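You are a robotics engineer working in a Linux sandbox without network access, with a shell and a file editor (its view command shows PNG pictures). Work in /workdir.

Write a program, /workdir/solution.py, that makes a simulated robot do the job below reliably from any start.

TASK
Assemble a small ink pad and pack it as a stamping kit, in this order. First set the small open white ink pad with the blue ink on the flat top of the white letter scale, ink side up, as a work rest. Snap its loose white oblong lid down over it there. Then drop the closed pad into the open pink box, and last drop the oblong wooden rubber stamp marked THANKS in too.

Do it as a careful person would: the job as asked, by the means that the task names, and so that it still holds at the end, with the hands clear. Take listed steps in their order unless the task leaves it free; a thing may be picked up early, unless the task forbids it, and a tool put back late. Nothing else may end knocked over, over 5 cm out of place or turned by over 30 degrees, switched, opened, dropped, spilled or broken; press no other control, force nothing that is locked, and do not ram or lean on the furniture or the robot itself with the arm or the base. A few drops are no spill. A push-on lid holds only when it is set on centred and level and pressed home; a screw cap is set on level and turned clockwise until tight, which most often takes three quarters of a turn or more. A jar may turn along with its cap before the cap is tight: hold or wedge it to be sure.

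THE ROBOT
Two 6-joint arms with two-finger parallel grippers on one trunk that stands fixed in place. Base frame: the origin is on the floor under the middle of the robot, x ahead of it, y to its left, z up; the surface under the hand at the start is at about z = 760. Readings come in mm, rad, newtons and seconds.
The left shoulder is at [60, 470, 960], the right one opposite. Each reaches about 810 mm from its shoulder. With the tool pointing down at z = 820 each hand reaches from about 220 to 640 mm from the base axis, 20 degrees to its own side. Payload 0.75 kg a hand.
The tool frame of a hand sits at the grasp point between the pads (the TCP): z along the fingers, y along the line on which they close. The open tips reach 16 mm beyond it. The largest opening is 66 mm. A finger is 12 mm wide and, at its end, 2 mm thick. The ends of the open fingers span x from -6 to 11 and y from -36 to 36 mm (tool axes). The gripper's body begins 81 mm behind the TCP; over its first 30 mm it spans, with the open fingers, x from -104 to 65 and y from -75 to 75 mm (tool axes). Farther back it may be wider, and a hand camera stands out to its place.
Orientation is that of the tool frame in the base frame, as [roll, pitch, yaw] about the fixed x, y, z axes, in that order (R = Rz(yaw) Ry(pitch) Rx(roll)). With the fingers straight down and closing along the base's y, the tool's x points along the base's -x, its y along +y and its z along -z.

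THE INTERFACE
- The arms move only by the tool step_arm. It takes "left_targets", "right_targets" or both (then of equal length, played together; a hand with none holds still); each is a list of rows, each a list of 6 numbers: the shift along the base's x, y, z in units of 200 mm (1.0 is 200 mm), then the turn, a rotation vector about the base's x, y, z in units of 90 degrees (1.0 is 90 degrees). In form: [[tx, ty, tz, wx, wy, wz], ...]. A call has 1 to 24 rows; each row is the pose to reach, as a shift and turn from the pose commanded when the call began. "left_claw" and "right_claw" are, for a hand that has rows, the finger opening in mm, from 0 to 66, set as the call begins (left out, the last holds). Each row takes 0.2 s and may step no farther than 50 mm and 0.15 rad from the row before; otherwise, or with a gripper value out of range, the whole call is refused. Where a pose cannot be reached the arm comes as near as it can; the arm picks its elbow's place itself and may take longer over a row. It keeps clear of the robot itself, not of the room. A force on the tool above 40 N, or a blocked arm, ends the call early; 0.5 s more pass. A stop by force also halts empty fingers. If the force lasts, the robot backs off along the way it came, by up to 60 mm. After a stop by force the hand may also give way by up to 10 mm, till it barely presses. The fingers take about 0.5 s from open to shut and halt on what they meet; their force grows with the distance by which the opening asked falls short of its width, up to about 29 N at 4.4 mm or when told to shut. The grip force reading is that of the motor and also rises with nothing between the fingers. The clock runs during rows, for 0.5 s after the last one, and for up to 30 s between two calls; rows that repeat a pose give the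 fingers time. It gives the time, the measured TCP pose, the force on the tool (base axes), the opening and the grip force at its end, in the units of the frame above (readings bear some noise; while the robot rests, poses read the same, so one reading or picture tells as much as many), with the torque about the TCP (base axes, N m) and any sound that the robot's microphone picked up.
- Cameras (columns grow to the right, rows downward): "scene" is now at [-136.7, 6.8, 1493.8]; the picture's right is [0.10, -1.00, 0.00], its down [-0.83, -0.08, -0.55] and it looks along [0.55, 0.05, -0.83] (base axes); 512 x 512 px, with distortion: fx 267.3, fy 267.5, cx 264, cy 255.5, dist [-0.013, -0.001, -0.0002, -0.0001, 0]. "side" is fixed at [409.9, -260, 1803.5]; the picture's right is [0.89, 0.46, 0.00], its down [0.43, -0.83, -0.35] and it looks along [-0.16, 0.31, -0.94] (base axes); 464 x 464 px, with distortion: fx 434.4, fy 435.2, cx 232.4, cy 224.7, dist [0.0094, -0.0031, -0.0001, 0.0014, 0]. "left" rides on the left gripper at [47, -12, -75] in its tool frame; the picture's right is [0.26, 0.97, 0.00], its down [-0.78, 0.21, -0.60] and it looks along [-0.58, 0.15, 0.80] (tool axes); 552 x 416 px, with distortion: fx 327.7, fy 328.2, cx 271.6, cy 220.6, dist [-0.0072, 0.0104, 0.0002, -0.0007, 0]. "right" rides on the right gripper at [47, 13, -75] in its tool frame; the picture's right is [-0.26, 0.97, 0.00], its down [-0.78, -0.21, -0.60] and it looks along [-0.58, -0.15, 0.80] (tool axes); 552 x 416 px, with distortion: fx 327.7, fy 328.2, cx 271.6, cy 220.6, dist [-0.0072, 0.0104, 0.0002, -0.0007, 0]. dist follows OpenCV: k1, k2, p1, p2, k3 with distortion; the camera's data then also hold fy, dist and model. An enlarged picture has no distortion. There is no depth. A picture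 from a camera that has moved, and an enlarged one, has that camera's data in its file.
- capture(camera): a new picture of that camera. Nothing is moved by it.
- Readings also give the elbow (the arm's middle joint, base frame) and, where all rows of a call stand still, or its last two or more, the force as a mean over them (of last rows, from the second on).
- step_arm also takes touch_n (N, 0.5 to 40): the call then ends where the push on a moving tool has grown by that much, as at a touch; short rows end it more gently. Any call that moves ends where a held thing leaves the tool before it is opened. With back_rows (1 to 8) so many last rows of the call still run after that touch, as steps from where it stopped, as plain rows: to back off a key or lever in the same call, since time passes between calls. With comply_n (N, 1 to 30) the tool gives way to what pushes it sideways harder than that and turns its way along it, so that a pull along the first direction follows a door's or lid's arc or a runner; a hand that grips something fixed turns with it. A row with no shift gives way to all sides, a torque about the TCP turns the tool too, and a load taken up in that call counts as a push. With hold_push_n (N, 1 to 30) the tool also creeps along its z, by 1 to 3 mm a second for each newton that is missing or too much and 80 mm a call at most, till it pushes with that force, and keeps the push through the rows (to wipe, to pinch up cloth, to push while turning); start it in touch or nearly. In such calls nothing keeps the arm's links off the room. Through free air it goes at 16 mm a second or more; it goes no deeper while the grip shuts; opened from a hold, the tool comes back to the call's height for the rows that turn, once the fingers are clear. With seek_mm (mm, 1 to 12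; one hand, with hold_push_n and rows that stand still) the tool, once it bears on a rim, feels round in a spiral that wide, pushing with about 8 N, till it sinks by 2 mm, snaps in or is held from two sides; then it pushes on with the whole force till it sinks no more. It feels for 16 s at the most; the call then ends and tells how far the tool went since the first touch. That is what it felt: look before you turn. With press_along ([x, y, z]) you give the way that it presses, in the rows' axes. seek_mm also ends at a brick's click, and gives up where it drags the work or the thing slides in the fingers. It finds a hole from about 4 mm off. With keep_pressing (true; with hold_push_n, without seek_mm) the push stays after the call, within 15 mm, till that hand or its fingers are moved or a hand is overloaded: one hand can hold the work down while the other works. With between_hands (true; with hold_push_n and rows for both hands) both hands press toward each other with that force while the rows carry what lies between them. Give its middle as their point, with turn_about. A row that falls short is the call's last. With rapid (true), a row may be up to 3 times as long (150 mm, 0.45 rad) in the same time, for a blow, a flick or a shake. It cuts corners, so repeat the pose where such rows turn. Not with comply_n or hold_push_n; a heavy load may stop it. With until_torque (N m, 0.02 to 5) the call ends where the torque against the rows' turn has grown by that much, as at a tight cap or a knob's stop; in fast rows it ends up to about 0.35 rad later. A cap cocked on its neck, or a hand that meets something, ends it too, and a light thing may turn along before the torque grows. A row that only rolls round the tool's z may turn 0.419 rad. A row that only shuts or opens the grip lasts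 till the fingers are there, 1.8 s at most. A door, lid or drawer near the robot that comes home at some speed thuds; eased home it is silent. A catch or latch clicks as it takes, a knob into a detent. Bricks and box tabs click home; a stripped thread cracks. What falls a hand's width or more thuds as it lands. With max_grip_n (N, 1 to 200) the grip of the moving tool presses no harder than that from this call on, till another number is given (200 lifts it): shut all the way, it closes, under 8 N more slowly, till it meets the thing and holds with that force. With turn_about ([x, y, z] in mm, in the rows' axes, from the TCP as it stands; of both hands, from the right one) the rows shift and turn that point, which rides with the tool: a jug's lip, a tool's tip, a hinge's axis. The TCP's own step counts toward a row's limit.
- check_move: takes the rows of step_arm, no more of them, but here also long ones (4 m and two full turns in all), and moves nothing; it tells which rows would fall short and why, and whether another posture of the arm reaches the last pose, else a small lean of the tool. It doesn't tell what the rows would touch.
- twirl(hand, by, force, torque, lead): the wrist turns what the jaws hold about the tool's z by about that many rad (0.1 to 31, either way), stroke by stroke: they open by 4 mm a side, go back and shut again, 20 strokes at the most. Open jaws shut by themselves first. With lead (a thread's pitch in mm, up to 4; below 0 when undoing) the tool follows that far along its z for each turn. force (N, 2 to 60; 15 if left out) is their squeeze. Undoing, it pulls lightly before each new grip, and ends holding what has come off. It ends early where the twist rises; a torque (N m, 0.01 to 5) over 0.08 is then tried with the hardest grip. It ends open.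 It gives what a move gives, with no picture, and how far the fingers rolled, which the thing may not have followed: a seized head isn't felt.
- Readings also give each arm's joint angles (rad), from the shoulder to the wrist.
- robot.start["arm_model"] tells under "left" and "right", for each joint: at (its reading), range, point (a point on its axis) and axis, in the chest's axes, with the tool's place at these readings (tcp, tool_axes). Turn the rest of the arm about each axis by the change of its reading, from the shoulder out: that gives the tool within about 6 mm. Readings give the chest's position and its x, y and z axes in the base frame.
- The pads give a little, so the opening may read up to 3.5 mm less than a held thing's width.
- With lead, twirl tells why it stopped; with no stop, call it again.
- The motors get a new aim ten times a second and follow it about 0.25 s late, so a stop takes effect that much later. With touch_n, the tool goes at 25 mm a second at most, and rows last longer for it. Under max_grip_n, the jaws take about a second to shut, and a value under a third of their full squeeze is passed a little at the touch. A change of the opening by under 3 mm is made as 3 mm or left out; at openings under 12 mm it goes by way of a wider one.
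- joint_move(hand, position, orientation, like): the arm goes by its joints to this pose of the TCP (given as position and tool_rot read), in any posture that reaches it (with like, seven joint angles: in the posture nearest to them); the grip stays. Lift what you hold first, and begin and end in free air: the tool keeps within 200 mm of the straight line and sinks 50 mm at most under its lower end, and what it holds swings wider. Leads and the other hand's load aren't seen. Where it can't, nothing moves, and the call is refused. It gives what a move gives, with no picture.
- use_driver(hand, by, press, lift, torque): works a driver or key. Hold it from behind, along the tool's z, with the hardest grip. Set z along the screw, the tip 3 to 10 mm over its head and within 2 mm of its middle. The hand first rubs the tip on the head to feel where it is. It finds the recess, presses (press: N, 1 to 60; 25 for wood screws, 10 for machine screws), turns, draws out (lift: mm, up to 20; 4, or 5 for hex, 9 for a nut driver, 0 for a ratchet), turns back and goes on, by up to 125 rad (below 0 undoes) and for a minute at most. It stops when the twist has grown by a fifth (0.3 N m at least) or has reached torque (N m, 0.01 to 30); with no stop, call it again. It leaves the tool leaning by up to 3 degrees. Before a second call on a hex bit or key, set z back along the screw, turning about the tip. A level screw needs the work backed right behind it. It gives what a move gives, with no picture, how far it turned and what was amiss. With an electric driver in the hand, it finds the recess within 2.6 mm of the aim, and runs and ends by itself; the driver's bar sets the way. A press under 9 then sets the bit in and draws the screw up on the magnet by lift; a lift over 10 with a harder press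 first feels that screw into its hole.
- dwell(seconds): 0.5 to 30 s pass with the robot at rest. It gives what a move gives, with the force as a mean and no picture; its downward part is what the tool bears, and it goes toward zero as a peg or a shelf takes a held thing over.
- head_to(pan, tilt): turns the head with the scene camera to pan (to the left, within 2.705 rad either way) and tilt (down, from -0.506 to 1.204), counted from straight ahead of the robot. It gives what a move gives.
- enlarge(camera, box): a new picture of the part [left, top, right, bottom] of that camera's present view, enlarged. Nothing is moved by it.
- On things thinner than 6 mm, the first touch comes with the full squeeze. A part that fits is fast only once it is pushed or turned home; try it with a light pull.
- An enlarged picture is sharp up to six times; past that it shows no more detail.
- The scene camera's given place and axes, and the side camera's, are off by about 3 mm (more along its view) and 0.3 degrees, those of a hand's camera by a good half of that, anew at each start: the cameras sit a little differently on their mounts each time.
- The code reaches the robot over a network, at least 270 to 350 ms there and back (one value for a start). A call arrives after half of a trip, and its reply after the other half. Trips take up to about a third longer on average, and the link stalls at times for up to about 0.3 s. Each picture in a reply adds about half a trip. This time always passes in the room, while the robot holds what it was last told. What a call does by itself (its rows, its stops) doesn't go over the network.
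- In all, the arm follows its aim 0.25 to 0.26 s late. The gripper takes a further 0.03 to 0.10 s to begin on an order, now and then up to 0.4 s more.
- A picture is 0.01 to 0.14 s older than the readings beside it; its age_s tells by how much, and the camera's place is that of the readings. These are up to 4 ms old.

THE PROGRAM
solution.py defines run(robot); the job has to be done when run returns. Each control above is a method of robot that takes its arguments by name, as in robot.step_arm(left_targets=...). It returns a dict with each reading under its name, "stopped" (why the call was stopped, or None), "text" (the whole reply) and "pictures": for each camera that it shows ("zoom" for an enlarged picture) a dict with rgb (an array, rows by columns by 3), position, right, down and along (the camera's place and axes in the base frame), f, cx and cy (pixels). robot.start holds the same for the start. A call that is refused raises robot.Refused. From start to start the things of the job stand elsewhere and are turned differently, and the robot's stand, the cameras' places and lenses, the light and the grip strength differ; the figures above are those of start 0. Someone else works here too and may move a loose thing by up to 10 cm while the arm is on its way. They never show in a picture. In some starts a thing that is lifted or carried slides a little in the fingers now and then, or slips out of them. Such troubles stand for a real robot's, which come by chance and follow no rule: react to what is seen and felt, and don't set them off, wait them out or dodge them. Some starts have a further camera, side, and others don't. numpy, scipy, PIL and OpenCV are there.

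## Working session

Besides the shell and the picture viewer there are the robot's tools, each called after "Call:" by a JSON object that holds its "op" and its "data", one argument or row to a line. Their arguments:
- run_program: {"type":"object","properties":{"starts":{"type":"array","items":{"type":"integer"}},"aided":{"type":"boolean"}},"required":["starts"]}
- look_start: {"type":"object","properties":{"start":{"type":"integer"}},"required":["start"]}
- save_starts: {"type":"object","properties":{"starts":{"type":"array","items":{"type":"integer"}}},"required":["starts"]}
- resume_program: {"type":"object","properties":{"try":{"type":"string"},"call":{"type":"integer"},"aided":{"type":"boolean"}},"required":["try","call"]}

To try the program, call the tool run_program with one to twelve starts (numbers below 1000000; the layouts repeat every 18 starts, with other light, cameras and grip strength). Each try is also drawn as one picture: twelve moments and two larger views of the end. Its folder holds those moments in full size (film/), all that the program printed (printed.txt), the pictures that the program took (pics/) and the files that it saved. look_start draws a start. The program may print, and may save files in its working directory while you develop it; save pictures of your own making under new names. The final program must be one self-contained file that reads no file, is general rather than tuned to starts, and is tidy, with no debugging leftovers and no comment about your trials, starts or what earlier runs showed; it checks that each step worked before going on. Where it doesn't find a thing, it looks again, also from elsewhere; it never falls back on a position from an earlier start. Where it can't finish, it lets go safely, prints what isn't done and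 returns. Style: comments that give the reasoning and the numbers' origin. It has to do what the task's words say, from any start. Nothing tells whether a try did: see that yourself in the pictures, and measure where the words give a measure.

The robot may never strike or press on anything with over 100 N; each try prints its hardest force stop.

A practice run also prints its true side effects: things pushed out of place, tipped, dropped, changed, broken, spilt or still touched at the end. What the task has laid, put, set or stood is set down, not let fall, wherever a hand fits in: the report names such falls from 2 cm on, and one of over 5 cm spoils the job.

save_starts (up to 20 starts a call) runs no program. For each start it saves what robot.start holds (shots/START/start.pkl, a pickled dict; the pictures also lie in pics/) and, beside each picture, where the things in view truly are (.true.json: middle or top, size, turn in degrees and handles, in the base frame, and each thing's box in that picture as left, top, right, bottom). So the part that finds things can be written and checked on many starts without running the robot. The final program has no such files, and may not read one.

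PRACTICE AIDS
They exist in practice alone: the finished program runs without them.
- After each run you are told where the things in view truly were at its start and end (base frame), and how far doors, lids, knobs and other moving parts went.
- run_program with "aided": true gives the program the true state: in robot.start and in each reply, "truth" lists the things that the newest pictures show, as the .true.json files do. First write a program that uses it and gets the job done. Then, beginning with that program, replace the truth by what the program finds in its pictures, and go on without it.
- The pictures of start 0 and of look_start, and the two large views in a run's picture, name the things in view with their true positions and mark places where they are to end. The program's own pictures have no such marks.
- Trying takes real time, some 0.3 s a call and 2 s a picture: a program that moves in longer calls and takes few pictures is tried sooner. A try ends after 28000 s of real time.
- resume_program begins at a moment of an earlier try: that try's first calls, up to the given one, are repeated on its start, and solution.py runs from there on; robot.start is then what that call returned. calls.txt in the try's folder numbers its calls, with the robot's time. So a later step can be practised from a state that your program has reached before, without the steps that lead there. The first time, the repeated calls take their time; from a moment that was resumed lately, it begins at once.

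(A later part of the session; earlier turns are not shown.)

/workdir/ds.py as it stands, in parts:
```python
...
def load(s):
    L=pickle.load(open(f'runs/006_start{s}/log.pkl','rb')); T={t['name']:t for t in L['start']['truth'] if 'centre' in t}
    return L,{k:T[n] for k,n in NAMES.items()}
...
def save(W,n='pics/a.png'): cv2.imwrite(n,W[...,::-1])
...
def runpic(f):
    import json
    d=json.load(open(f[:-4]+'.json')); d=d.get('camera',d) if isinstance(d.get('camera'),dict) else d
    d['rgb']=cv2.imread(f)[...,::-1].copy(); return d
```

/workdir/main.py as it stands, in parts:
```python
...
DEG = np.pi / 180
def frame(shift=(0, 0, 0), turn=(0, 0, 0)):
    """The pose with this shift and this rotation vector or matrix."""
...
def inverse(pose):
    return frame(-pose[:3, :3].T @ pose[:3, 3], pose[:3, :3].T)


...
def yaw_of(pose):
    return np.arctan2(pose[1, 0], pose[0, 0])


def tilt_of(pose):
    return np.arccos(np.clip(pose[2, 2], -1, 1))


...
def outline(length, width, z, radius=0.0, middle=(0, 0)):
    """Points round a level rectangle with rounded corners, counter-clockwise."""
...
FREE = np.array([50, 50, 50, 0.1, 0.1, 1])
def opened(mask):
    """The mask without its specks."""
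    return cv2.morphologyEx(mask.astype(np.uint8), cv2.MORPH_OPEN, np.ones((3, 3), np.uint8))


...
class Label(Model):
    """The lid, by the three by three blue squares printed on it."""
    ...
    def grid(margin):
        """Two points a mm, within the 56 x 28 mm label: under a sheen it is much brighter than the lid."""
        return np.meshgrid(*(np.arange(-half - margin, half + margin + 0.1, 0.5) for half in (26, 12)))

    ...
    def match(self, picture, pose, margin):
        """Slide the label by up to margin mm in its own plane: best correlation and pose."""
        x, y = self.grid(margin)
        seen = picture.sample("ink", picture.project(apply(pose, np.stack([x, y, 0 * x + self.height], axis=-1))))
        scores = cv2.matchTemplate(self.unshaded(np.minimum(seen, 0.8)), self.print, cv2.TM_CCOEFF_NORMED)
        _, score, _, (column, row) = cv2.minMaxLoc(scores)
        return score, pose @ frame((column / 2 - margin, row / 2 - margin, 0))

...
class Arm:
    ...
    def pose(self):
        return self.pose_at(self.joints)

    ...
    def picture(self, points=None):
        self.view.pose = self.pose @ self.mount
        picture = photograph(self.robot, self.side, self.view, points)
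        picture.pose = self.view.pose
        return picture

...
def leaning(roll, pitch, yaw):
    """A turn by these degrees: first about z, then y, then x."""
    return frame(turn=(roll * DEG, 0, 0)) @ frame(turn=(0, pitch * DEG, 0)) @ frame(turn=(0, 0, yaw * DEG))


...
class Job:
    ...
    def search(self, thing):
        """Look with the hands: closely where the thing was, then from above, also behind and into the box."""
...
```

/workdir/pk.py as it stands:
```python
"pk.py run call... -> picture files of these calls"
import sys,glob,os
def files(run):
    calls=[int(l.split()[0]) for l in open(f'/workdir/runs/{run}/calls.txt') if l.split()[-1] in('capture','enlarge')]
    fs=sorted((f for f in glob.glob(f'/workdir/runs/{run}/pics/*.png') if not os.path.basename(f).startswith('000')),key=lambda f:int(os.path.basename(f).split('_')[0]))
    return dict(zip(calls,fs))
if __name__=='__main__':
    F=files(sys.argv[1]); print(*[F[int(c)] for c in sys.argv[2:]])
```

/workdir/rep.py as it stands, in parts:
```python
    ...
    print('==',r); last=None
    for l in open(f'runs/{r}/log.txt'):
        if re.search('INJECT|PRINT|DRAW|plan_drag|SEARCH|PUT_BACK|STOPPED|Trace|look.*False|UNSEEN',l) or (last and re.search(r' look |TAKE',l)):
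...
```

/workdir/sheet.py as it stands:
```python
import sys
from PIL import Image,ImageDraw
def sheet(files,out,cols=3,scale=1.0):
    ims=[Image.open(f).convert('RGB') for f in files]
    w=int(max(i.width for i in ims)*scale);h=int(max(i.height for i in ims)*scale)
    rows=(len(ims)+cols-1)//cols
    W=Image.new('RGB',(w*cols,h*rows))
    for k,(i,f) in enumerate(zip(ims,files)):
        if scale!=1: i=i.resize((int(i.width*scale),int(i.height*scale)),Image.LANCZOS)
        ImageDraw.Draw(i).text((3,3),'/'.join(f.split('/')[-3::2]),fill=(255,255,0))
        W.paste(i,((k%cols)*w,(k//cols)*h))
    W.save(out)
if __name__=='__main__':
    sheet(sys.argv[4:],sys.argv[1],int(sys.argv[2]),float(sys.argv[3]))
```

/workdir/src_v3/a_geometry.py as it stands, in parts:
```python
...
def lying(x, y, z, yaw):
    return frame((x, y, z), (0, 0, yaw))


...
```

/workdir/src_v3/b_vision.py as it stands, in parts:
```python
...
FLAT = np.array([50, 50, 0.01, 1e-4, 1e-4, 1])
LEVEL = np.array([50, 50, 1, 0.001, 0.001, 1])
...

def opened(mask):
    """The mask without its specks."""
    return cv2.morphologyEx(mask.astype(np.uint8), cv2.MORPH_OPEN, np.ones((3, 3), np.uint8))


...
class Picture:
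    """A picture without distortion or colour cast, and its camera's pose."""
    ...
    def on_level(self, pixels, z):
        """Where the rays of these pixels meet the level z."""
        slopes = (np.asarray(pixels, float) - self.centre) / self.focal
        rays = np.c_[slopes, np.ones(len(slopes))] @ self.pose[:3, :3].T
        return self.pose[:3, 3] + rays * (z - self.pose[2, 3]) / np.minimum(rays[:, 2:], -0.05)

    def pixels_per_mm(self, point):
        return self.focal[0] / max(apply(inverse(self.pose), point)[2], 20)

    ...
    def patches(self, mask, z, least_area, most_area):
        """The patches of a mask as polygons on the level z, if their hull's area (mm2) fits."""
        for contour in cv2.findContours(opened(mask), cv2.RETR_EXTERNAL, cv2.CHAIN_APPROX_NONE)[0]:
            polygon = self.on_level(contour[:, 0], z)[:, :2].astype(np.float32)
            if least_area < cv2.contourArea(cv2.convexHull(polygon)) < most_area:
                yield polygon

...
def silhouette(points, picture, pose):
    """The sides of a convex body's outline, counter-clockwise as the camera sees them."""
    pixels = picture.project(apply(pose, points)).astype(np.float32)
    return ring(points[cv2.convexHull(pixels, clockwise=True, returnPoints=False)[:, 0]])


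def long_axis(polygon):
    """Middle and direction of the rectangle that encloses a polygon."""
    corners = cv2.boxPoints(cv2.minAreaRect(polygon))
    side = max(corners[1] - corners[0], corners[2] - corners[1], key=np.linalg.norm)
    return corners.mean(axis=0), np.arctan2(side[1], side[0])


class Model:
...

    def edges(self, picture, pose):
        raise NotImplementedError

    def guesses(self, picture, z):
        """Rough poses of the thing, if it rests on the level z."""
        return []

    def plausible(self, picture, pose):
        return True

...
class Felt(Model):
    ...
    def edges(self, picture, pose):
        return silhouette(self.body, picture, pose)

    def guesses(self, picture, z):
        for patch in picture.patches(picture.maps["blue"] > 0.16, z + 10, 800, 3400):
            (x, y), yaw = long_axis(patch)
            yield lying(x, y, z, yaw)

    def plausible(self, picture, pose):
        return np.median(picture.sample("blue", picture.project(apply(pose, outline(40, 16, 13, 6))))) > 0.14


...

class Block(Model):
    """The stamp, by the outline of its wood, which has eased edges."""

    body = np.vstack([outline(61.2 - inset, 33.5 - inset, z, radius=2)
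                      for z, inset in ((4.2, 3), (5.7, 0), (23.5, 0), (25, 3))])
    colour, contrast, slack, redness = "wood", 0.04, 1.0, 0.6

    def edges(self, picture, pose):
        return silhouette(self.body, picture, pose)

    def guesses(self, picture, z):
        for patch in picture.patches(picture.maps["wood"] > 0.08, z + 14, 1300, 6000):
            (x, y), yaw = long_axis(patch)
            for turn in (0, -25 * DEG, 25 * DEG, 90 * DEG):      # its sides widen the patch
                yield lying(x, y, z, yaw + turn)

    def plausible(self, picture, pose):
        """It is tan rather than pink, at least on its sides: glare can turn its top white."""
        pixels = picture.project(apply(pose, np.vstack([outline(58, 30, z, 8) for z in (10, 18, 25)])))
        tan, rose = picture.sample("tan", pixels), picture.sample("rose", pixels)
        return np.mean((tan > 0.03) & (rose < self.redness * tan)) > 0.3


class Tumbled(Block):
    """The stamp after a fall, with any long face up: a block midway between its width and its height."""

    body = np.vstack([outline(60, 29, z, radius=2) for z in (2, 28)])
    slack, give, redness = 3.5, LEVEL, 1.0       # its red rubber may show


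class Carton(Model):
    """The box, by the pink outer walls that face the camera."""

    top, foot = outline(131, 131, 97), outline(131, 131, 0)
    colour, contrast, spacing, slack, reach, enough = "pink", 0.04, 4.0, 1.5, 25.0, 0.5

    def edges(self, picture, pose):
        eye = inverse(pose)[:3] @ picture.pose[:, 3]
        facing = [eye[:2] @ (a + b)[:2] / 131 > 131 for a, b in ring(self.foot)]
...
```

View /workdir/pics/a.png

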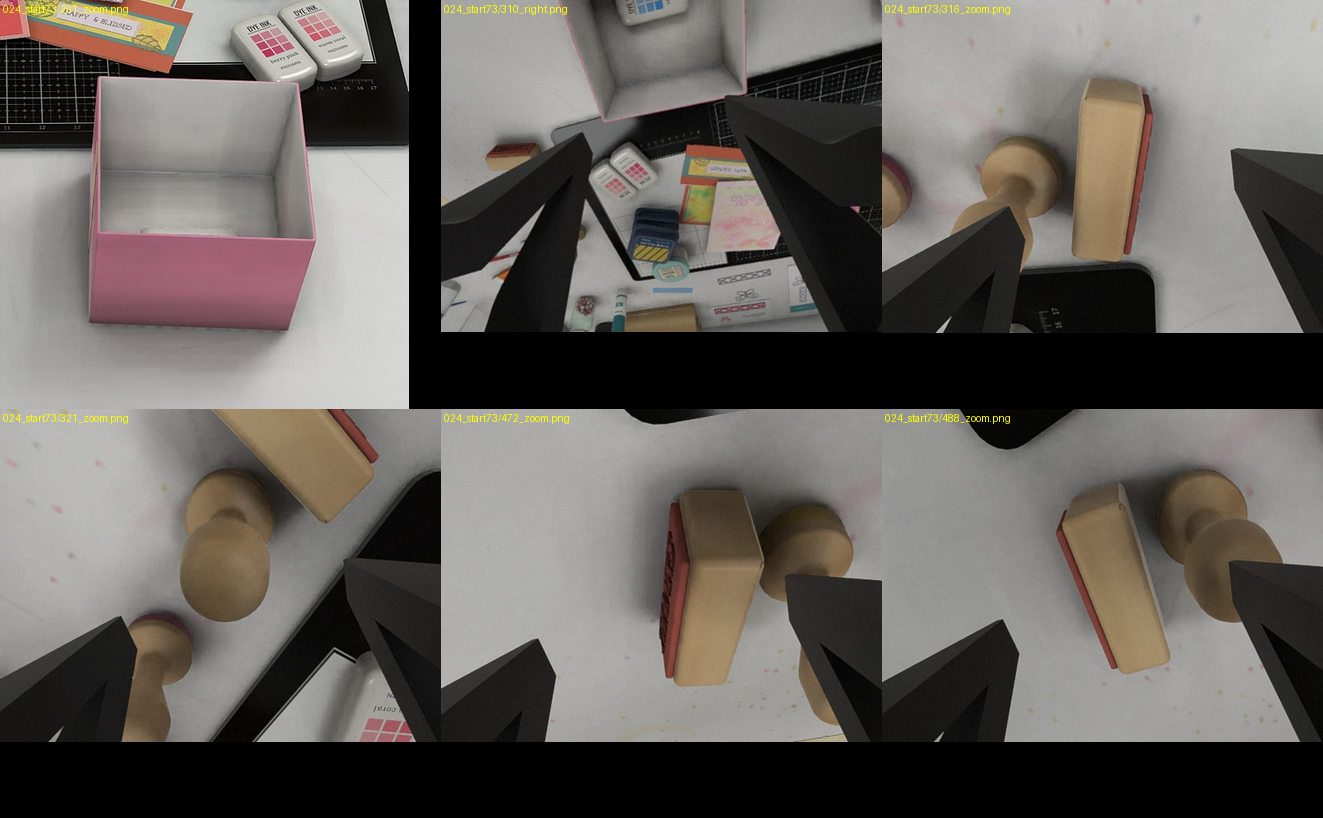

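```bash
cd /workdir; export OMP_NUM_THREADS=1; python3 - <<'E'
import re
s=open('src/b_vision.py').read()
old=s[s.index('class Block(Model):'):s.index('    def edges(self, picture, pose):\n        return silhouette(self.body, picture, pose)\n\n    def guesses(self, picture, z):\n        for patch in picture.patches(picture.maps["wood"]')]
new='''class Block(Model):
    """The stamp, by the outline of its wood, which has eased edges."""

    colour, contrast, slack, redness = "wood", 0.04, 1.0, 0.6

    def __init__(self, width=33.5, bottom=4.2, top=25.0):
        self.body = np.vstack([outline(61.2 - inset, width - inset, z, radius=2)
                               for z, inset in ((bottom, 3), (bottom + 1.5, 0), (top - 1.5, 0), (top, 3))])

'''
s=s.replace(old,new)
old=s[s.index('class Tumbled(Block):'):s.index('class Carton(Model):')]
new='''class Tumbled(Block):
    """The stamp after a fall: upright, on its side or upside down. Its red rubber may show, and counts as wood."""

    forms = Block(), Block(24.5, 0, 33.5), Block(33.5, 0, 24)
    give, redness = LEVEL, 1.0

    def fit(self, picture, pose, give):
        return max((form.fit(picture, pose, give) for form in self.forms), key=lambda fit: fit[1])


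'''
s=s.replace(old,new)
open('src/b_vision.py','w').write(s)
E
python3 build.py; cat > t8.py <<'E'
import sys,pk,ds,numpy as np,cv2
from main import *
np.set_printoptions(precision=1,suppress=True,linewidth=200)
run=sys.argv[1]; lo,hi=int(sys.argv[2]),int(sys.argv[3]); slack=float(sys.argv[4]) if len(sys.argv)>4 else 1.0
Block.slack=slack
F=pk.files(run); T=Tumbled()
for c,f in F.items():
    if lo<=c<=hi:
        d=ds.runpic(f); p=Picture(d); head=p.pose[2,3]>1300
        out=[]
        for g in T.guesses(p,760):
            fits=[form.fit(p,g,FLAT if head else LEVEL) for form in T.forms]
            k=int(np.argmax([x[1] for x in fits])); out.append((round(fits[k][1],2),k,fits[k][0][:2,3].round().tolist(),round(yaw_of(fits[k][0])/DEG%180),T.plausible(p,fits[k][0])))
        out.sort(key=lambda o:-o[0]); keep=[]
        for o in out:
            if all(np.hypot(*np.subtract(o[2],k[2]))>15 for k in keep): keep.append(o)
        if keep and keep[0][0]>0.45: print(c,'H' if head else ' ',*[f"{o[0]} f{o[1]} {o[2]} {o[3]} {int(o[4])} |" for o in keep[:3] if o[0]>0.45])
E
python3 t8.py 024_start73 250 510 1.2
```

```text
250 H 0.96 f0 [2098.0, -693.0] 178 1 | 0.87 f1 [1371.0, 658.0] 16 0 | 0.7 f1 [752.0, -527.0] 158 1 |
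262   0.62 f2 [836.0, 303.0] 51 1 | 0.51 f0 [933.0, -222.0] 57 1 | 0.47 f1 [370.0, -158.0] 83 0 |
266   0.54 f2 [920.0, -502.0] 121 1 | 0.54 f1 [717.0, -405.0] 141 1 | 0.51 f1 [799.0, -279.0] 56 1 |
269   0.57 f1 [510.0, -366.0] 74 1 | 0.51 f0 [784.0, -272.0] 56 1 |
274   0.92 f1 [529.0, -359.0] 74 1 | 0.48 f1 [577.0, -350.0] 44 1 |
275   0.92 f1 [529.0, -359.0] 74 1 |
277   1.0 f1 [527.0, -361.0] 74 1 | 0.7 f1 [577.0, -350.0] 40 1 |
279   0.46 f1 [579.0, -354.0] 12 1 |
280   0.62 f0 [703.0, -149.0] 150 1 | 0.49 f1 [578.0, -349.0] 26 1 |
284 H 0.99 f0 [2097.0, -693.0] 178 1 | 0.88 f1 [1371.0, 658.0] 16 0 | 0.72 f1 [1138.0, -597.0] 162 1 |
294   0.47 f1 [645.0, -356.0] 11 1 | 0.47 f1 [579.0, -353.0] 18 1 |
295   0.59 f0 [703.0, -148.0] 155 1 | 0.58 f1 [652.0, -355.0] 10 1 | 0.5 f1 [577.0, -348.0] 31 1 |
301   0.59 f0 [941.0, -488.0] 179 1 | 0.57 f1 [1052.0, -415.0] 0 1 |
305   0.58 f1 [510.0, -366.0] 74 1 | 0.51 f0 [784.0, -272.0] 55 1 | 0.49 f0 [917.0, -488.0] 136 1 |
309   0.99 f1 [526.0, -358.0] 73 1 |
310   0.93 f1 [526.0, -358.0] 73 1 |
319 H 0.94 f0 [2095.0, -691.0] 3 1 | 0.87 f1 [1371.0, 658.0] 16 0 | 0.72 f1 [752.0, -527.0] 159 1 |
326   1.0 f1 [528.0, -361.0] 74 1 | 0.58 f1 [577.0, -350.0] 39 1 |
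329   0.46 f2 [895.0, -148.0] 144 1 |
334 H 0.96 f0 [2099.0, -694.0] 176 1 | 0.87 f1 [1371.0, 658.0] 16 0 | 0.7 f1 [752.0, -527.0] 158 1 |
338 H 0.46 f1 [719.0, -357.0] 158 1 |
346   0.49 f1 [724.0, -134.0] 98 1 | 0.49 f1 [718.0, -148.0] 153 1 | 0.47 f2 [894.0, -149.0] 145 1 |
349   0.51 f1 [949.0, -482.0] 8 1 |
352   0.56 f0 [943.0, -488.0] 170 1 | 0.49 f2 [935.0, -474.0] 108 1 | 0.46 f1 [1053.0, -415.0] 179 1 |
353   0.51 f0 [514.0, -572.0] 89 1 |
356   0.56 f1 [510.0, -367.0] 74 1 | 0.51 f0 [785.0, -273.0] 56 1 |
361   0.91 f1 [529.0, -359.0] 74 1 | 0.61 f1 [581.0, -357.0] 12 1 |
362   0.91 f1 [530.0, -359.0] 74 1 | 0.48 f1 [582.0, -357.0] 11 1 |
367 H 0.99 f0 [2096.0, -692.0] 177 1 | 0.89 f1 [1371.0, 658.0] 16 0 | 0.7 f1 [752.0, -527.0] 159 1 |
378   1.0 f1 [526.0, -358.0] 74 1 |
379   0.88 f1 [526.0, -358.0] 74 1 |
385   0.6 f0 [942.0, -488.0] 1 1 | 0.54 f1 [1053.0, -415.0] 180 1 |
389   0.55 f1 [510.0, -366.0] 74 1 | 0.52 f0 [917.0, -489.0] 136 1 | 0.51 f0 [785.0, -272.0] 56 1 |
393   0.61 f2 [531.0, -369.0] 71 1 |
394   0.62 f0 [531.0, -368.0] 72 1 | 0.5 f2 [545.0, -359.0] 164 1 |
399 H 0.89 f1 [1371.0, 658.0] 16 0 | 0.86 f0 [2096.0, -694.0] 143 1 | 0.73 f1 [752.0, -527.0] 159 1 |
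410   0.86 f1 [529.0, -359.0] 74 1 |
411   0.87 f1 [530.0, -361.0] 76 1 |
417   0.68 f0 [941.0, -488.0] 179 1 | 0.54 f1 [1051.0, -415.0] 179 1 |
421   0.6 f0 [917.0, -487.0] 136 0 | 0.57 f1 [510.0, -366.0] 74 1 | 0.51 f0 [784.0, -272.0] 55 1 |
426   0.5 f0 [530.0, -372.0] 73 1 |
428   0.92 f1 [525.0, -359.0] 74 1 | 0.52 f1 [570.0, -373.0] 111 1 |
429   0.92 f1 [525.0, -359.0] 74 1 | 0.53 f1 [565.0, -374.0] 98 1 |
434 H 0.96 f0 [2095.0, -691.0] 176 1 | 0.88 f1 [1371.0, 658.0] 16 0 | 0.72 f1 [752.0, -527.0] 159 1 |
441   0.92 f1 [525.0, -359.0] 73 1 | 0.53 f1 [567.0, -373.0] 100 1 |
442   0.91 f1 [525.0, -359.0] 73 1 | 0.53 f1 [567.0, -374.0] 102 1 |
446 H 0.97 f0 [2092.0, -691.0] 143 1 | 0.88 f1 [1371.0, 658.0] 16 0 | 0.87 f2 [2112.0, -698.0] 176 1 |
454   0.9 f1 [529.0, -359.0] 74 1 | 0.51 f1 [580.0, -354.0] 17 1 |
455   0.92 f1 [529.0, -359.0] 74 1 |
460 H 0.88 f0 [2098.0, -693.0] 176 1 | 0.87 f1 [1370.0, 658.0] 16 0 | 0.73 f1 [1138.0, -597.0] 163 1 |
480 H 0.98 f0 [2094.0, -691.0] 3 1 | 0.88 f1 [1370.0, 658.0] 16 0 | 0.73 f1 [752.0, -527.0] 158 1 |
488   0.92 f1 [525.0, -356.0] 74 1 |
489   0.99 f1 [525.0, -356.0] 74 1 |
494 H 0.99 f0 [2097.0, -693.0] 178 1 | 0.87 f1 [1371.0, 658.0] 16 0 | 0.7 f1 [752.0, -527.0] 159 1 |
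503   0.98 f1 [525.0, -358.0] 74 1 |
504   0.99 f1 [525.0, -359.0] 73 1 | 0.56 f0 [525.0, -547.0] 89 1 |
510 H 0.89 f1 [1370.0, 658.0] 16 0 | 0.87 f2 [2112.0, -697.0] 175 1 | 0.73 f1 [1138.0, -597.0] 162 1 |
```

```bash
cd /workdir; python3 sheet.py pics/a.png 3 0.85 $(python3 pk.py 024_start73 253 254 255 256 338 339)
```

```text
(no output)
```

View /workdir/pics/a.png

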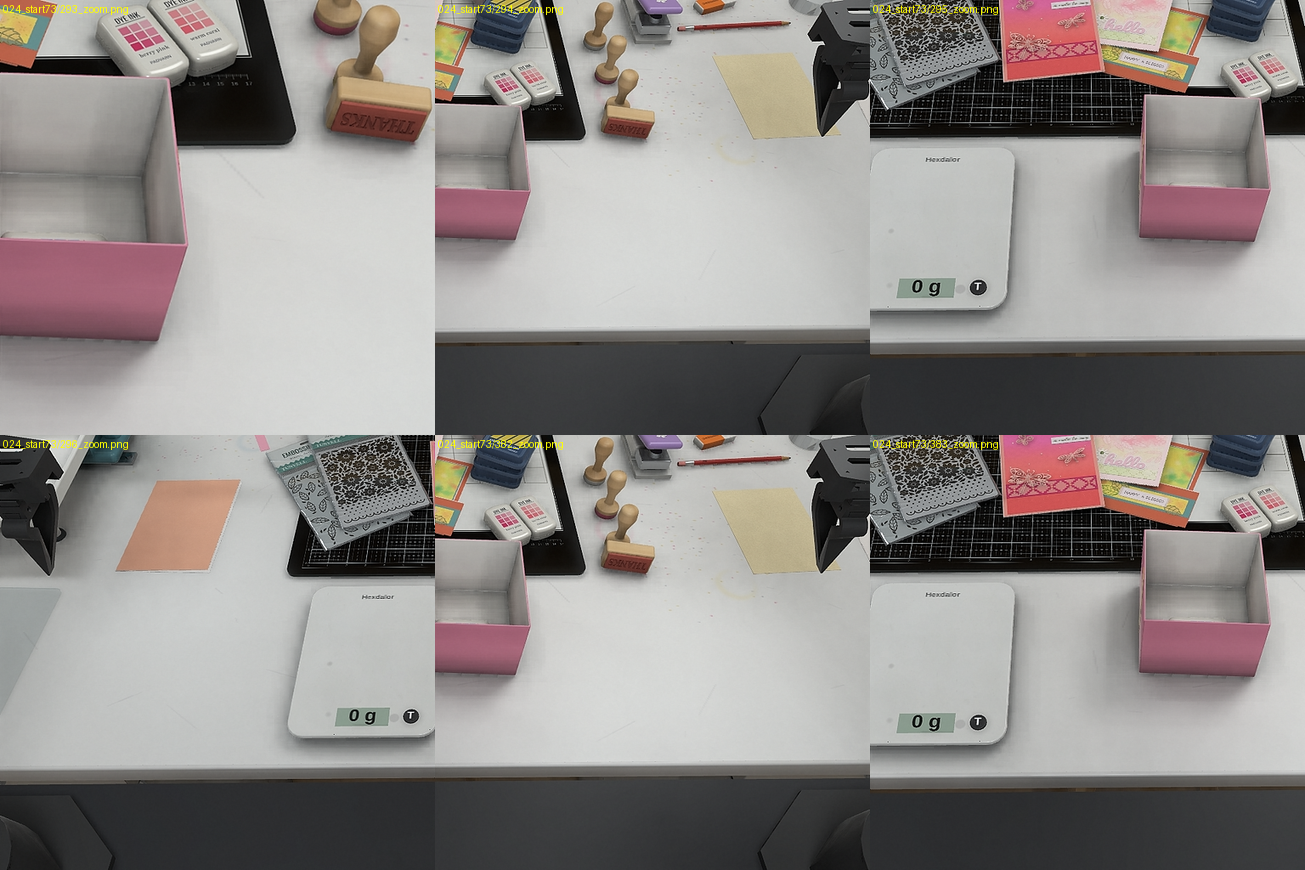

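```bash
cd /workdir; python3 - <<'E'
import json,glob,numpy as np
for s in range(18):
    T={}
    for f in glob.glob(f'shots/{s}/pics/*.true.json'):
        j=json.load(open(f)); j=j if isinstance(j,list) else j.get('things',j.get('truth',j))
        for t in j:
            if 'centre' in t: T[t['name']]=t
    if s==0: print(list(T))
    g=lambda n: np.array(T[n]['centre'][:2],int)
    tools=[n for n in T if 'blend' in n]
    print(s,'scale',g('letter scale'),'stamp',g('wooden stamp'),'box',g('gift box'),'pad',g('blue dye ink pad'),'lid',g('blue dye pad lid'),[ (n[:6],g(n).tolist()) for n in tools],'d',round(np.hypot(*(g('wooden stamp')-g('letter scale')-(190,-525)))))
E
grep -h "moved\|someone" runs/02[123]*/*.txt | head
```

```text
['blue dye ink pad', 'wooden stamp', 'gift box', 'letter scale tare button', 'letter scale', 'blue dye pad lid']
0 scale [370 170] stamp [ 376 -282] box [378 -95] pad [345 450] lid [460  40] [] d 198
1 scale [370 170] stamp [ 471 -322] box [ 420 -128] pad [436 397] lid [460  40] [] d 95
2 scale [370 170] stamp [ 316 -297] box [ 407 -111] pad [271 340] lid [460  40] [] d 251
3 scale [420 170] stamp [ 377 -333] box [ 446 -120] pad [352 318] lid [510  40] [] d 234
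4 scale [370 120] stamp [ 445 -427] box [ 420 -216] pad [426 312] lid [460 -10] [('yellow', [560, -405])] d 117
5 scale [370 170] stamp [ 254 -243] box [353 -64] pad [378 326] lid [460  40] [('yellow', [560, -355])] d 326
6 scale [370 170] stamp [ 346 -316] box [328 -99] pad [413 441] lid [460  40] [('yellow', [560, -355])] d 218
7 scale [370 220] stamp [ 336 -317] box [376 -42] pad [362 439] lid [460  90] [] d 224
8 scale [370 170] stamp [ 331 -362] box [321 -55] pad [441 412] lid [460  40] [('yellow', [560, -355])] d 229
9 scale [370 170] stamp [ 383 -307] box [336 -76] pad [438 296] lid [460  40] [('yellow', [560, -355])] d 183
10 scale [370 170] stamp [ 318 -232] box [310 -80] pad [435 377] lid [460  40] [] d 271
11 scale [370 170] stamp [ 444 -258] box [388 -90] pad [347 337] lid [460  40] [] d 151
12 scale [370 120] stamp [ 359 -415] box [ 414 -174] pad [356 300] lid [460 -10] [('yellow', [560, -405])] d 201
13 scale [370 170] stamp [ 474 -232] box [321 -65] pad [374 312] lid [460  40] [] d 150
14 scale [420 170] stamp [ 489 -312] box [347 -18] pad [462 321] lid [510  40] [] d 128
15 scale [420 170] stamp [ 531 -221] box [ 356 -116] pad [414 366] lid [510  40] [('yellow', [610, -355])] d 156
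16 scale [370 170] stamp [ 420 -328] box [313 -69] pad [418 316] lid [460  40] [('yellow', [560, -355])] d 143
17 scale [370 170] stamp [ 371 -331] box [ 289 -127] pad [426 471] lid [460  40] [('yellow', [560, -355])] d 191
```

```bash
cd /workdir; export OMP_NUM_THREADS=1; cat > t9.py <<'E'
import sys,pk,ds,glob,re,numpy as np,cv2
from main import *
np.set_printoptions(precision=0,suppress=True,linewidth=200)
ims=[]
for r in sorted(glob.glob('runs/02[23]_*')):
    r=r[5:]; F=pk.files(r); d=ds.runpic(F[min(F)]); p=Picture(d)
    sc=re.search(r'glance scale.*TRUE \[([-\d.]+), ([-\d.]+)',open(f'runs/{r}/log.txt').read()); sc=np.array([float(x) for x in sc.groups()])
    out=[]
    m=p.maps['wood']>0.08
    for patch in p.patches(m,760,500,20000):
        foot=patch[np.argmin(patch[:,0])]
        if 230<foot[0]<640 and abs(foot[1])<600: out.append(f"{foot-sc-(190,-525)} a{cv2.contourArea(cv2.convexHull(patch)):.0f} w{min(cv2.minAreaRect(patch)[1]):.0f} l{max(cv2.minAreaRect(patch)[1]):.0f}")
    print(r[4:],*out,sep=' | ')
    if len(ims)<6: ims.append(cv2.resize(np.vstack([d['rgb'][150:300,100:450],np.dstack([opened(m)[150:300,100:450]*255]*3)]),None,fx=1.3,fy=1.3))
ds.save(ds.grid(ims,3))
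E
python3 t9.py
```

```text
start40 | [-211.  167.] a12628 w93 l149 | [-128.  -12.] a3660 w62 l69 | [ 41. 156.] a2099 w35 l72 | [ -47. -174.] a8977 w73 l177 | [-10.   9.] a13643 w69 l254
start44 | [-299.  248.] a8708 w65 l147 | [-245.  -29.] a3023 w53 l66 | [ 46. 139.] a2195 w36 l73 | [ -45. -220.] a16550 w123 l169 | [-7. -6.] a12407 w64 l250
start51 | [-91. 125.] a3930 w66 l68 | [ -5. -13.] a12963 w64 l260
start52 | [-153.    2.] a3345 w55 l68 | [ 43. 141.] a2286 w37 l74 | [ -48. -203.] a16874 w122 l171 | [-9. -1.] a12411 w62 l250
start53 | [-200.   52.] a2834 w44 l75 | [ 49. 163.] a1989 w34 l76 | [ -42. -171.] a16809 w126 l170 | [-7. 13.] a12605 w65 l248
start54 | [-201.   80.] a3306 w50 l74 | [ 39. 139.] a2357 w35 l76 | [ -42. -236.] a16095 w122 l164 | [-11. -10.] a12885 w66 l252
start55 | [-200.  221.] a13527 w102 l156 | [-112.   42.] a3101 w41 l87 | [ 47. 151.] a2141 w33 l75 | [ -49. -183.] a17396 w124 l171 | [-8.  2.] a12499 w65 l247
start56 | [-270.   65.] a2647 w39 l76 | [-216.  292.] a17032 w149 l160 | [ 40. 148.] a813 w28 l35 | [ 57. 107.] a732 w28 l31 | [ -48. -184.] a17200 w127 l167 | [-13.  -1.] a12682 w64 l254
start57 | [-253.   -2.] a3232 w54 l68 | [-231.  179.] a12042 w90 l150 | [-13.  -8.] a13138 w66 l254
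start58 | [-222.  144.] a13017 w93 l154 | [-135.  -47.] a3637 w56 l74 | [ 33. 140.] a2277 w35 l73 | [ -53. -190.] a9605 w78 l181 | [-16.  -6.] a13519 w70 l250
start59 | [-329.  118.] a1499 w38 l60 | [-270.  259.] a9234 w68 l146 | [ 43. 149.] a2064 w33 l74 | [ -44. -180.] a15813 w123 l162 | [-8.  5.] a12241 w62 l249
start60 | [-299.  213.] a9506 w71 l149 | [-235.   20.] a1119 w22 l60 | [ 42. 143.] a778 w27 l34 | [ 61. 109.] a786 w27 l35 | [ -42. -187.] a17130 w126 l163 | [-7. -1.] a12631 w65 l255
start61 | [-240.   -6.] a2792 w39 l79 | [ 55. 154.] a810 w31 l32 | [ 71. 115.] a781 w26 l34 | [-0.  4.] a12339 w61 l252
start62 | [-305.  242.] a9384 w69 l151 | [-249.  -29.] a3208 w53 l68 | [ 43. 140.] a2314 w38 l73 | [ -44. -220.] a17273 w127 l167 | [-8. -7.] a12791 w65 l252
start63 | [-292.  231.] a9311 w68 l146 | [-190.   20.] a3160 w53 l66 | [ 41. 140.] a2267 w35 l76 | [ -48. -206.] a17142 w123 l171 | [-11.  -6.] a12663 w63 l252
start64 | [-325.  234.] a9054 w68 l147 | [-260.  129.] a2676 w44 l70 | [ 40. 140.] a2221 w35 l76 | [ -47. -226.] a19948 w124 l166 | [-15.   3.] a12612 w64 l254
start65 | [-132.  126.] a3360 w52 l73 | [ 42. 161.] a1985 w32 l72 | [ -51. -170.] a15321 w121 l165 | [-13.  14.] a12049 w62 l247
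start66 | [-222.  -17.] a3119 w43 l83 | [ 47. 138.] a2257 w35 l76 | [ -39. -191.] a9082 w75 l179 | [-6. -8.] a13375 w67 l254
```

View /workdir/pics/a.png

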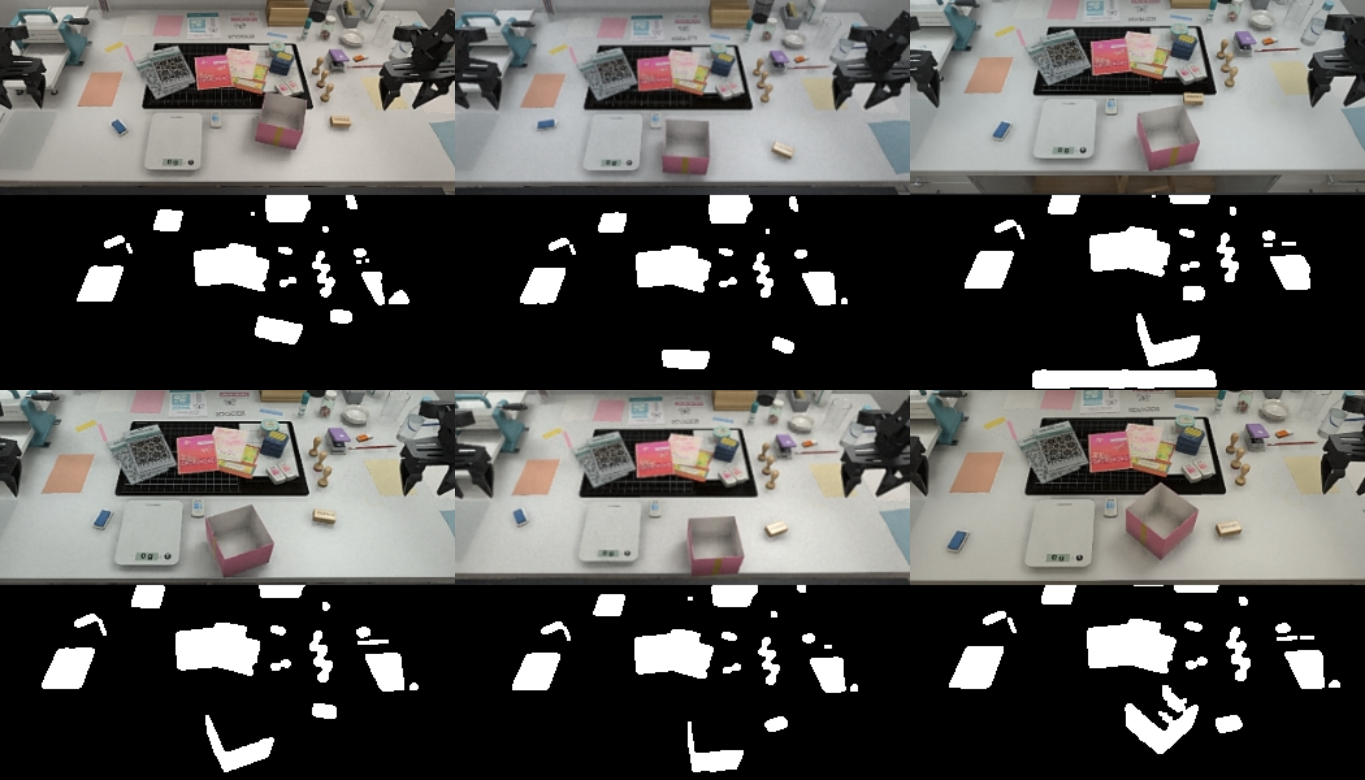

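```bash
cd /workdir; export OMP_NUM_THREADS=1; python3 - <<'E'
def sub(f,a,b):
    s=open(f).read(); assert s.count(a)==1,(f,a,s.count(a)); open(f,'w').write(s.replace(a,b))
V,B,J='src/b_vision.py','src/d_bench.py','src/e_job.py'
sub(V,'''def opened(mask):
    """The mask without its specks."""
    return cv2.morphologyEx(mask.astype(np.uint8), cv2.MORPH_OPEN, np.ones((3, 3), np.uint8))
''','''def opened(mask, size=3):
    """The mask without its specks and necks, up to this size."""
    return cv2.morphologyEx(mask.astype(np.uint8), cv2.MORPH_OPEN, np.ones((size, size), np.uint8))
''')
sub(V,'''        for patch in picture.patches(picture.maps["wood"] > 0.08, z + 14, 1300, 6000):
            (x, y), yaw = long_axis(patch)
            for turn in (0, -25 * DEG, 25 * DEG, 90 * DEG):      # its sides widen the patch
                yield lying(x, y, z, yaw + turn)
''','''        neck = int(16 * picture.pixels_per_mm(picture.on_level([picture.size / 2], z)[0])) | 1
        for size in (3, neck):                   # a blending tool's handle may join the patch
            for patch in picture.patches(opened(picture.maps["wood"] > 0.08, size), z + 14, 1300, 6000):
                (x, y), yaw = long_axis(patch)
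                for turn in (0, -25 * DEG, 25 * DEG, 90 * DEG):  # its sides widen the patch
                    yield lying(x, y, z, yaw + turn)
''')
E
python3 build.py; python3 t8.py 024_start73 250 345 1.2 | cut -c1-200 | head -40
```

```text
250 H 0.96 f0 [2098.0, -693.0] 178 1 | 0.87 f1 [1371.0, 658.0] 16 0 | 0.7 f1 [752.0, -527.0] 158 1 |
253 H 0.72 f2 [530.0, -357.0] 76 1 |
254 H 0.72 f1 [525.0, -356.0] 75 1 |
262   0.62 f2 [836.0, 303.0] 51 1 | 0.51 f0 [933.0, -222.0] 57 1 | 0.47 f1 [370.0, -158.0] 83 0 |
266   0.54 f2 [920.0, -502.0] 121 1 | 0.54 f1 [717.0, -405.0] 141 1 | 0.51 f1 [799.0, -279.0] 56 1 |
269   0.57 f1 [510.0, -366.0] 74 1 | 0.51 f0 [784.0, -272.0] 56 1 |
274   0.92 f1 [529.0, -359.0] 74 1 | 0.48 f1 [577.0, -350.0] 44 1 |
275   0.92 f1 [529.0, -359.0] 74 1 |
277   1.0 f1 [527.0, -361.0] 74 1 | 0.7 f1 [577.0, -350.0] 40 1 |
279   0.46 f1 [579.0, -354.0] 12 1 |
280   0.62 f0 [703.0, -149.0] 150 1 | 0.49 f1 [578.0, -349.0] 26 1 |
284 H 0.99 f0 [2097.0, -693.0] 178 1 | 0.88 f1 [1371.0, 658.0] 16 0 | 0.72 f1 [1138.0, -597.0] 162 1 |
287 H 0.71 f2 [530.0, -357.0] 76 1 |
288 H 0.73 f1 [525.0, -356.0] 75 1 |
294   0.49 f1 [577.0, -348.0] 30 1 | 0.47 f1 [645.0, -356.0] 11 1 |
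295   0.59 f0 [703.0, -148.0] 155 1 | 0.58 f1 [652.0, -355.0] 10 1 | 0.51 f1 [577.0, -348.0] 31 1 |
298   0.46 f1 [658.0, -368.0] 12 1 |
301   0.59 f0 [941.0, -488.0] 179 1 | 0.57 f1 [1052.0, -415.0] 0 1 | 0.46 f0 [679.0, -383.0] 17 1 |
305   0.58 f1 [510.0, -366.0] 74 1 | 0.51 f0 [784.0, -272.0] 55 1 | 0.49 f0 [917.0, -488.0] 136 1 |
309   0.99 f1 [526.0, -358.0] 73 1 |
310   0.93 f1 [526.0, -358.0] 73 1 |
314   0.54 f1 [551.0, -350.0] 144 1 |
319 H 0.97 f0 [2095.0, -691.0] 3 1 | 0.87 f1 [1371.0, 658.0] 16 0 | 0.72 f1 [752.0, -527.0] 159 1 |
322 H 0.72 f2 [530.0, -357.0] 76 1 |
326   1.0 f1 [528.0, -361.0] 74 1 | 0.58 f1 [577.0, -350.0] 39 1 |
329   0.52 f1 [802.0, -338.0] 7 1 | 0.51 f0 [700.0, -342.0] 22 1 | 0.48 f0 [824.0, -331.0] 8 1 |
334 H 0.96 f0 [2099.0, -694.0] 176 1 | 0.87 f1 [1371.0, 658.0] 16 0 | 0.7 f1 [752.0, -527.0] 158 1 |
337 H 0.73 f2 [530.0, -357.0] 76 1 |
338 H 0.72 f1 [525.0, -356.0] 75 1 | 0.46 f1 [719.0, -357.0] 158 1 |
```

```bash
cd /workdir; export OMP_NUM_THREADS=1; python3 sheet.py pics/a.png 3 0.8 $(python3 pk.py 024_start77 100 108 112); cat > t10.py <<'E'
import sys,pk,ds,numpy as np,cv2
from main import *
np.set_printoptions(precision=1,suppress=True,linewidth=200)
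run=sys.argv[1]; F=pk.files(run); L=Label(12); z=float(sys.argv[2])
for c in map(int,sys.argv[3:]):
    p=Picture(ds.runpic(F[c])); 
    for g in L.guesses(p,z):
        q,s=L.fit(p,g,FREE); print(c,round(s,2),q[:3,3],round(yaw_of(q)/DEG),round(tilt_of(q)/DEG),round(L.match(p,q,1)[0],2))
        mid=frame((4,0,12))
        for t in ((20,0),(-20,0),(0,20),(0,-20)):
            r,s=L.fit(p,q@mid@leaning(*t,0)@inverse(mid),FREE); print('    ',t,round(s,2),r[:3,3],round(yaw_of(r)/DEG),round(tilt_of(r)/DEG),round(L.match(p,r,1)[0],2))
E
python3 t10.py 024_start77 784 108 112 113 131 169
```

```text
108 0.76 [422.5 207.4 786.5] -26 17 0.89
     (20, 0) 0.76 [422.9 207.6 785.9] -26 17 0.89
     (-20, 0) 0.77 [421.  206.5 789.2] -26 18 0.88
     (0, 20) 0.74 [419.8 206.  791.2] -26 18 0.88
     (0, -20) 0.78 [423.9 207.9 784.3] -26 17 0.89
108 0.76 [422.5 207.4 786.5] -26 17 0.89
     (20, 0) 0.76 [422.9 207.6 785.9] -26 17 0.89
     (-20, 0) 0.77 [421.  206.5 789.2] -26 18 0.88
     (0, 20) 0.74 [419.8 206.  791.2] -26 18 0.88
     (0, -20) 0.78 [423.9 207.9 784.3] -26 17 0.89
112 1.0 [413.2 204.1 783.7] -28 18 0.76
     (20, 0) 1.0 [413.2 204.1 783.7] -28 18 0.76
     (-20, 0) 1.0 [413.2 204.1 783.7] -28 18 0.76
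     (0, 20) 1.0 [413.2 204.1 783.7] -28 18 0.76
     (0, -20) 1.0 [413.2 204.1 783.7] -28 18 0.76
112 1.0 [413.2 204.1 783.7] -28 18 0.76
     (20, 0) 1.0 [413.2 204.1 783.7] -28 18 0.76
     (-20, 0) 1.0 [413.2 204.1 783.7] -28 18 0.76
     (0, 20) 1.0 [413.2 204.1 783.7] -28 18 0.76
     (0, -20) 1.0 [413.2 204.1 783.7] -28 18 0.76
113 1.0 [413.  203.9 783.7] -28 19 0.87
     (20, 0) 1.0 [413.  203.9 783.7] -28 19 0.87
     (-20, 0) 1.0 [413.  203.9 783.8] -28 19 0.87
     (0, 20) 1.0 [413.  203.9 783.8] -28 19 0.87
     (0, -20) 1.0 [413.  203.9 783.7] -28 19 0.87
113 0.5 [746.5 313.3 764.3] -150 4 0.47
     (20, 0) 0.49 [771.8 322.6 751.7] 111 6 0.27
     (-20, 0) 0.29 [705.9 306.8 783.9] 123 28 0.16
     (0, 20) 0.53 [779.8 312.1 751.4] -150 6 0.5
     (0, -20) 0.42 [715.  292.  777.6] 106 19 -0.02
113 1.0 [413.  203.9 783.7] -28 19 0.87
     (20, 0) 1.0 [413.  203.9 783.7] -28 19 0.87
     (-20, 0) 1.0 [413.  203.9 783.8] -28 19 0.87
     (0, 20) 1.0 [413.  203.9 783.8] -28 19 0.87
     (0, -20) 1.0 [413.  203.9 783.7] -28 19 0.87
131 1.0 [413.3 204.1 783.9] -28 18 0.76
     (20, 0) 1.0 [413.3 204.1 783.9] -28 18 0.76
     (-20, 0) 1.0 [413.2 204.1 783.9] -28 18 0.76
     (0, 20) 1.0 [413.2 204.1 783.9] -28 18 0.76
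     (0, -20) 1.0 [413.3 204.1 783.9] -28 18 0.76
131 1.0 [413.3 204.1 783.9] -28 18 0.76
     (20, 0) 1.0 [413.3 204.1 783.9] -28 18 0.76
     (-20, 0) 1.0 [413.2 204.1 783.9] -28 18 0.76
     (0, 20) 1.0 [413.2 204.1 783.9] -28 18 0.76
     (0, -20) 1.0 [413.3 204.1 783.9] -28 18 0.76
169 1.0 [413.4 203.9 783.9] -28 18 0.74
     (20, 0) 1.0 [413.4 203.9 783.9] -28 18 0.74
     (-20, 0) 1.0 [413.3 203.9 783.9] -28 18 0.74
     (0, 20) 1.0 [413.3 203.9 783.9] -28 18 0.74
     (0, -20) 1.0 [413.4 203.9 783.9] -28 18 0.74
169 1.0 [413.4 203.9 783.9] -28 18 0.74
     (20, 0) 1.0 [413.4 203.9 783.9] -28 18 0.74
     (-20, 0) 1.0 [413.3 203.9 783.9] -28 18 0.74
     (0, 20) 1.0 [413.3 203.9 783.9] -28 18 0.74
     (0, -20) 1.0 [413.4 203.9 783.9] -28 18 0.74
```

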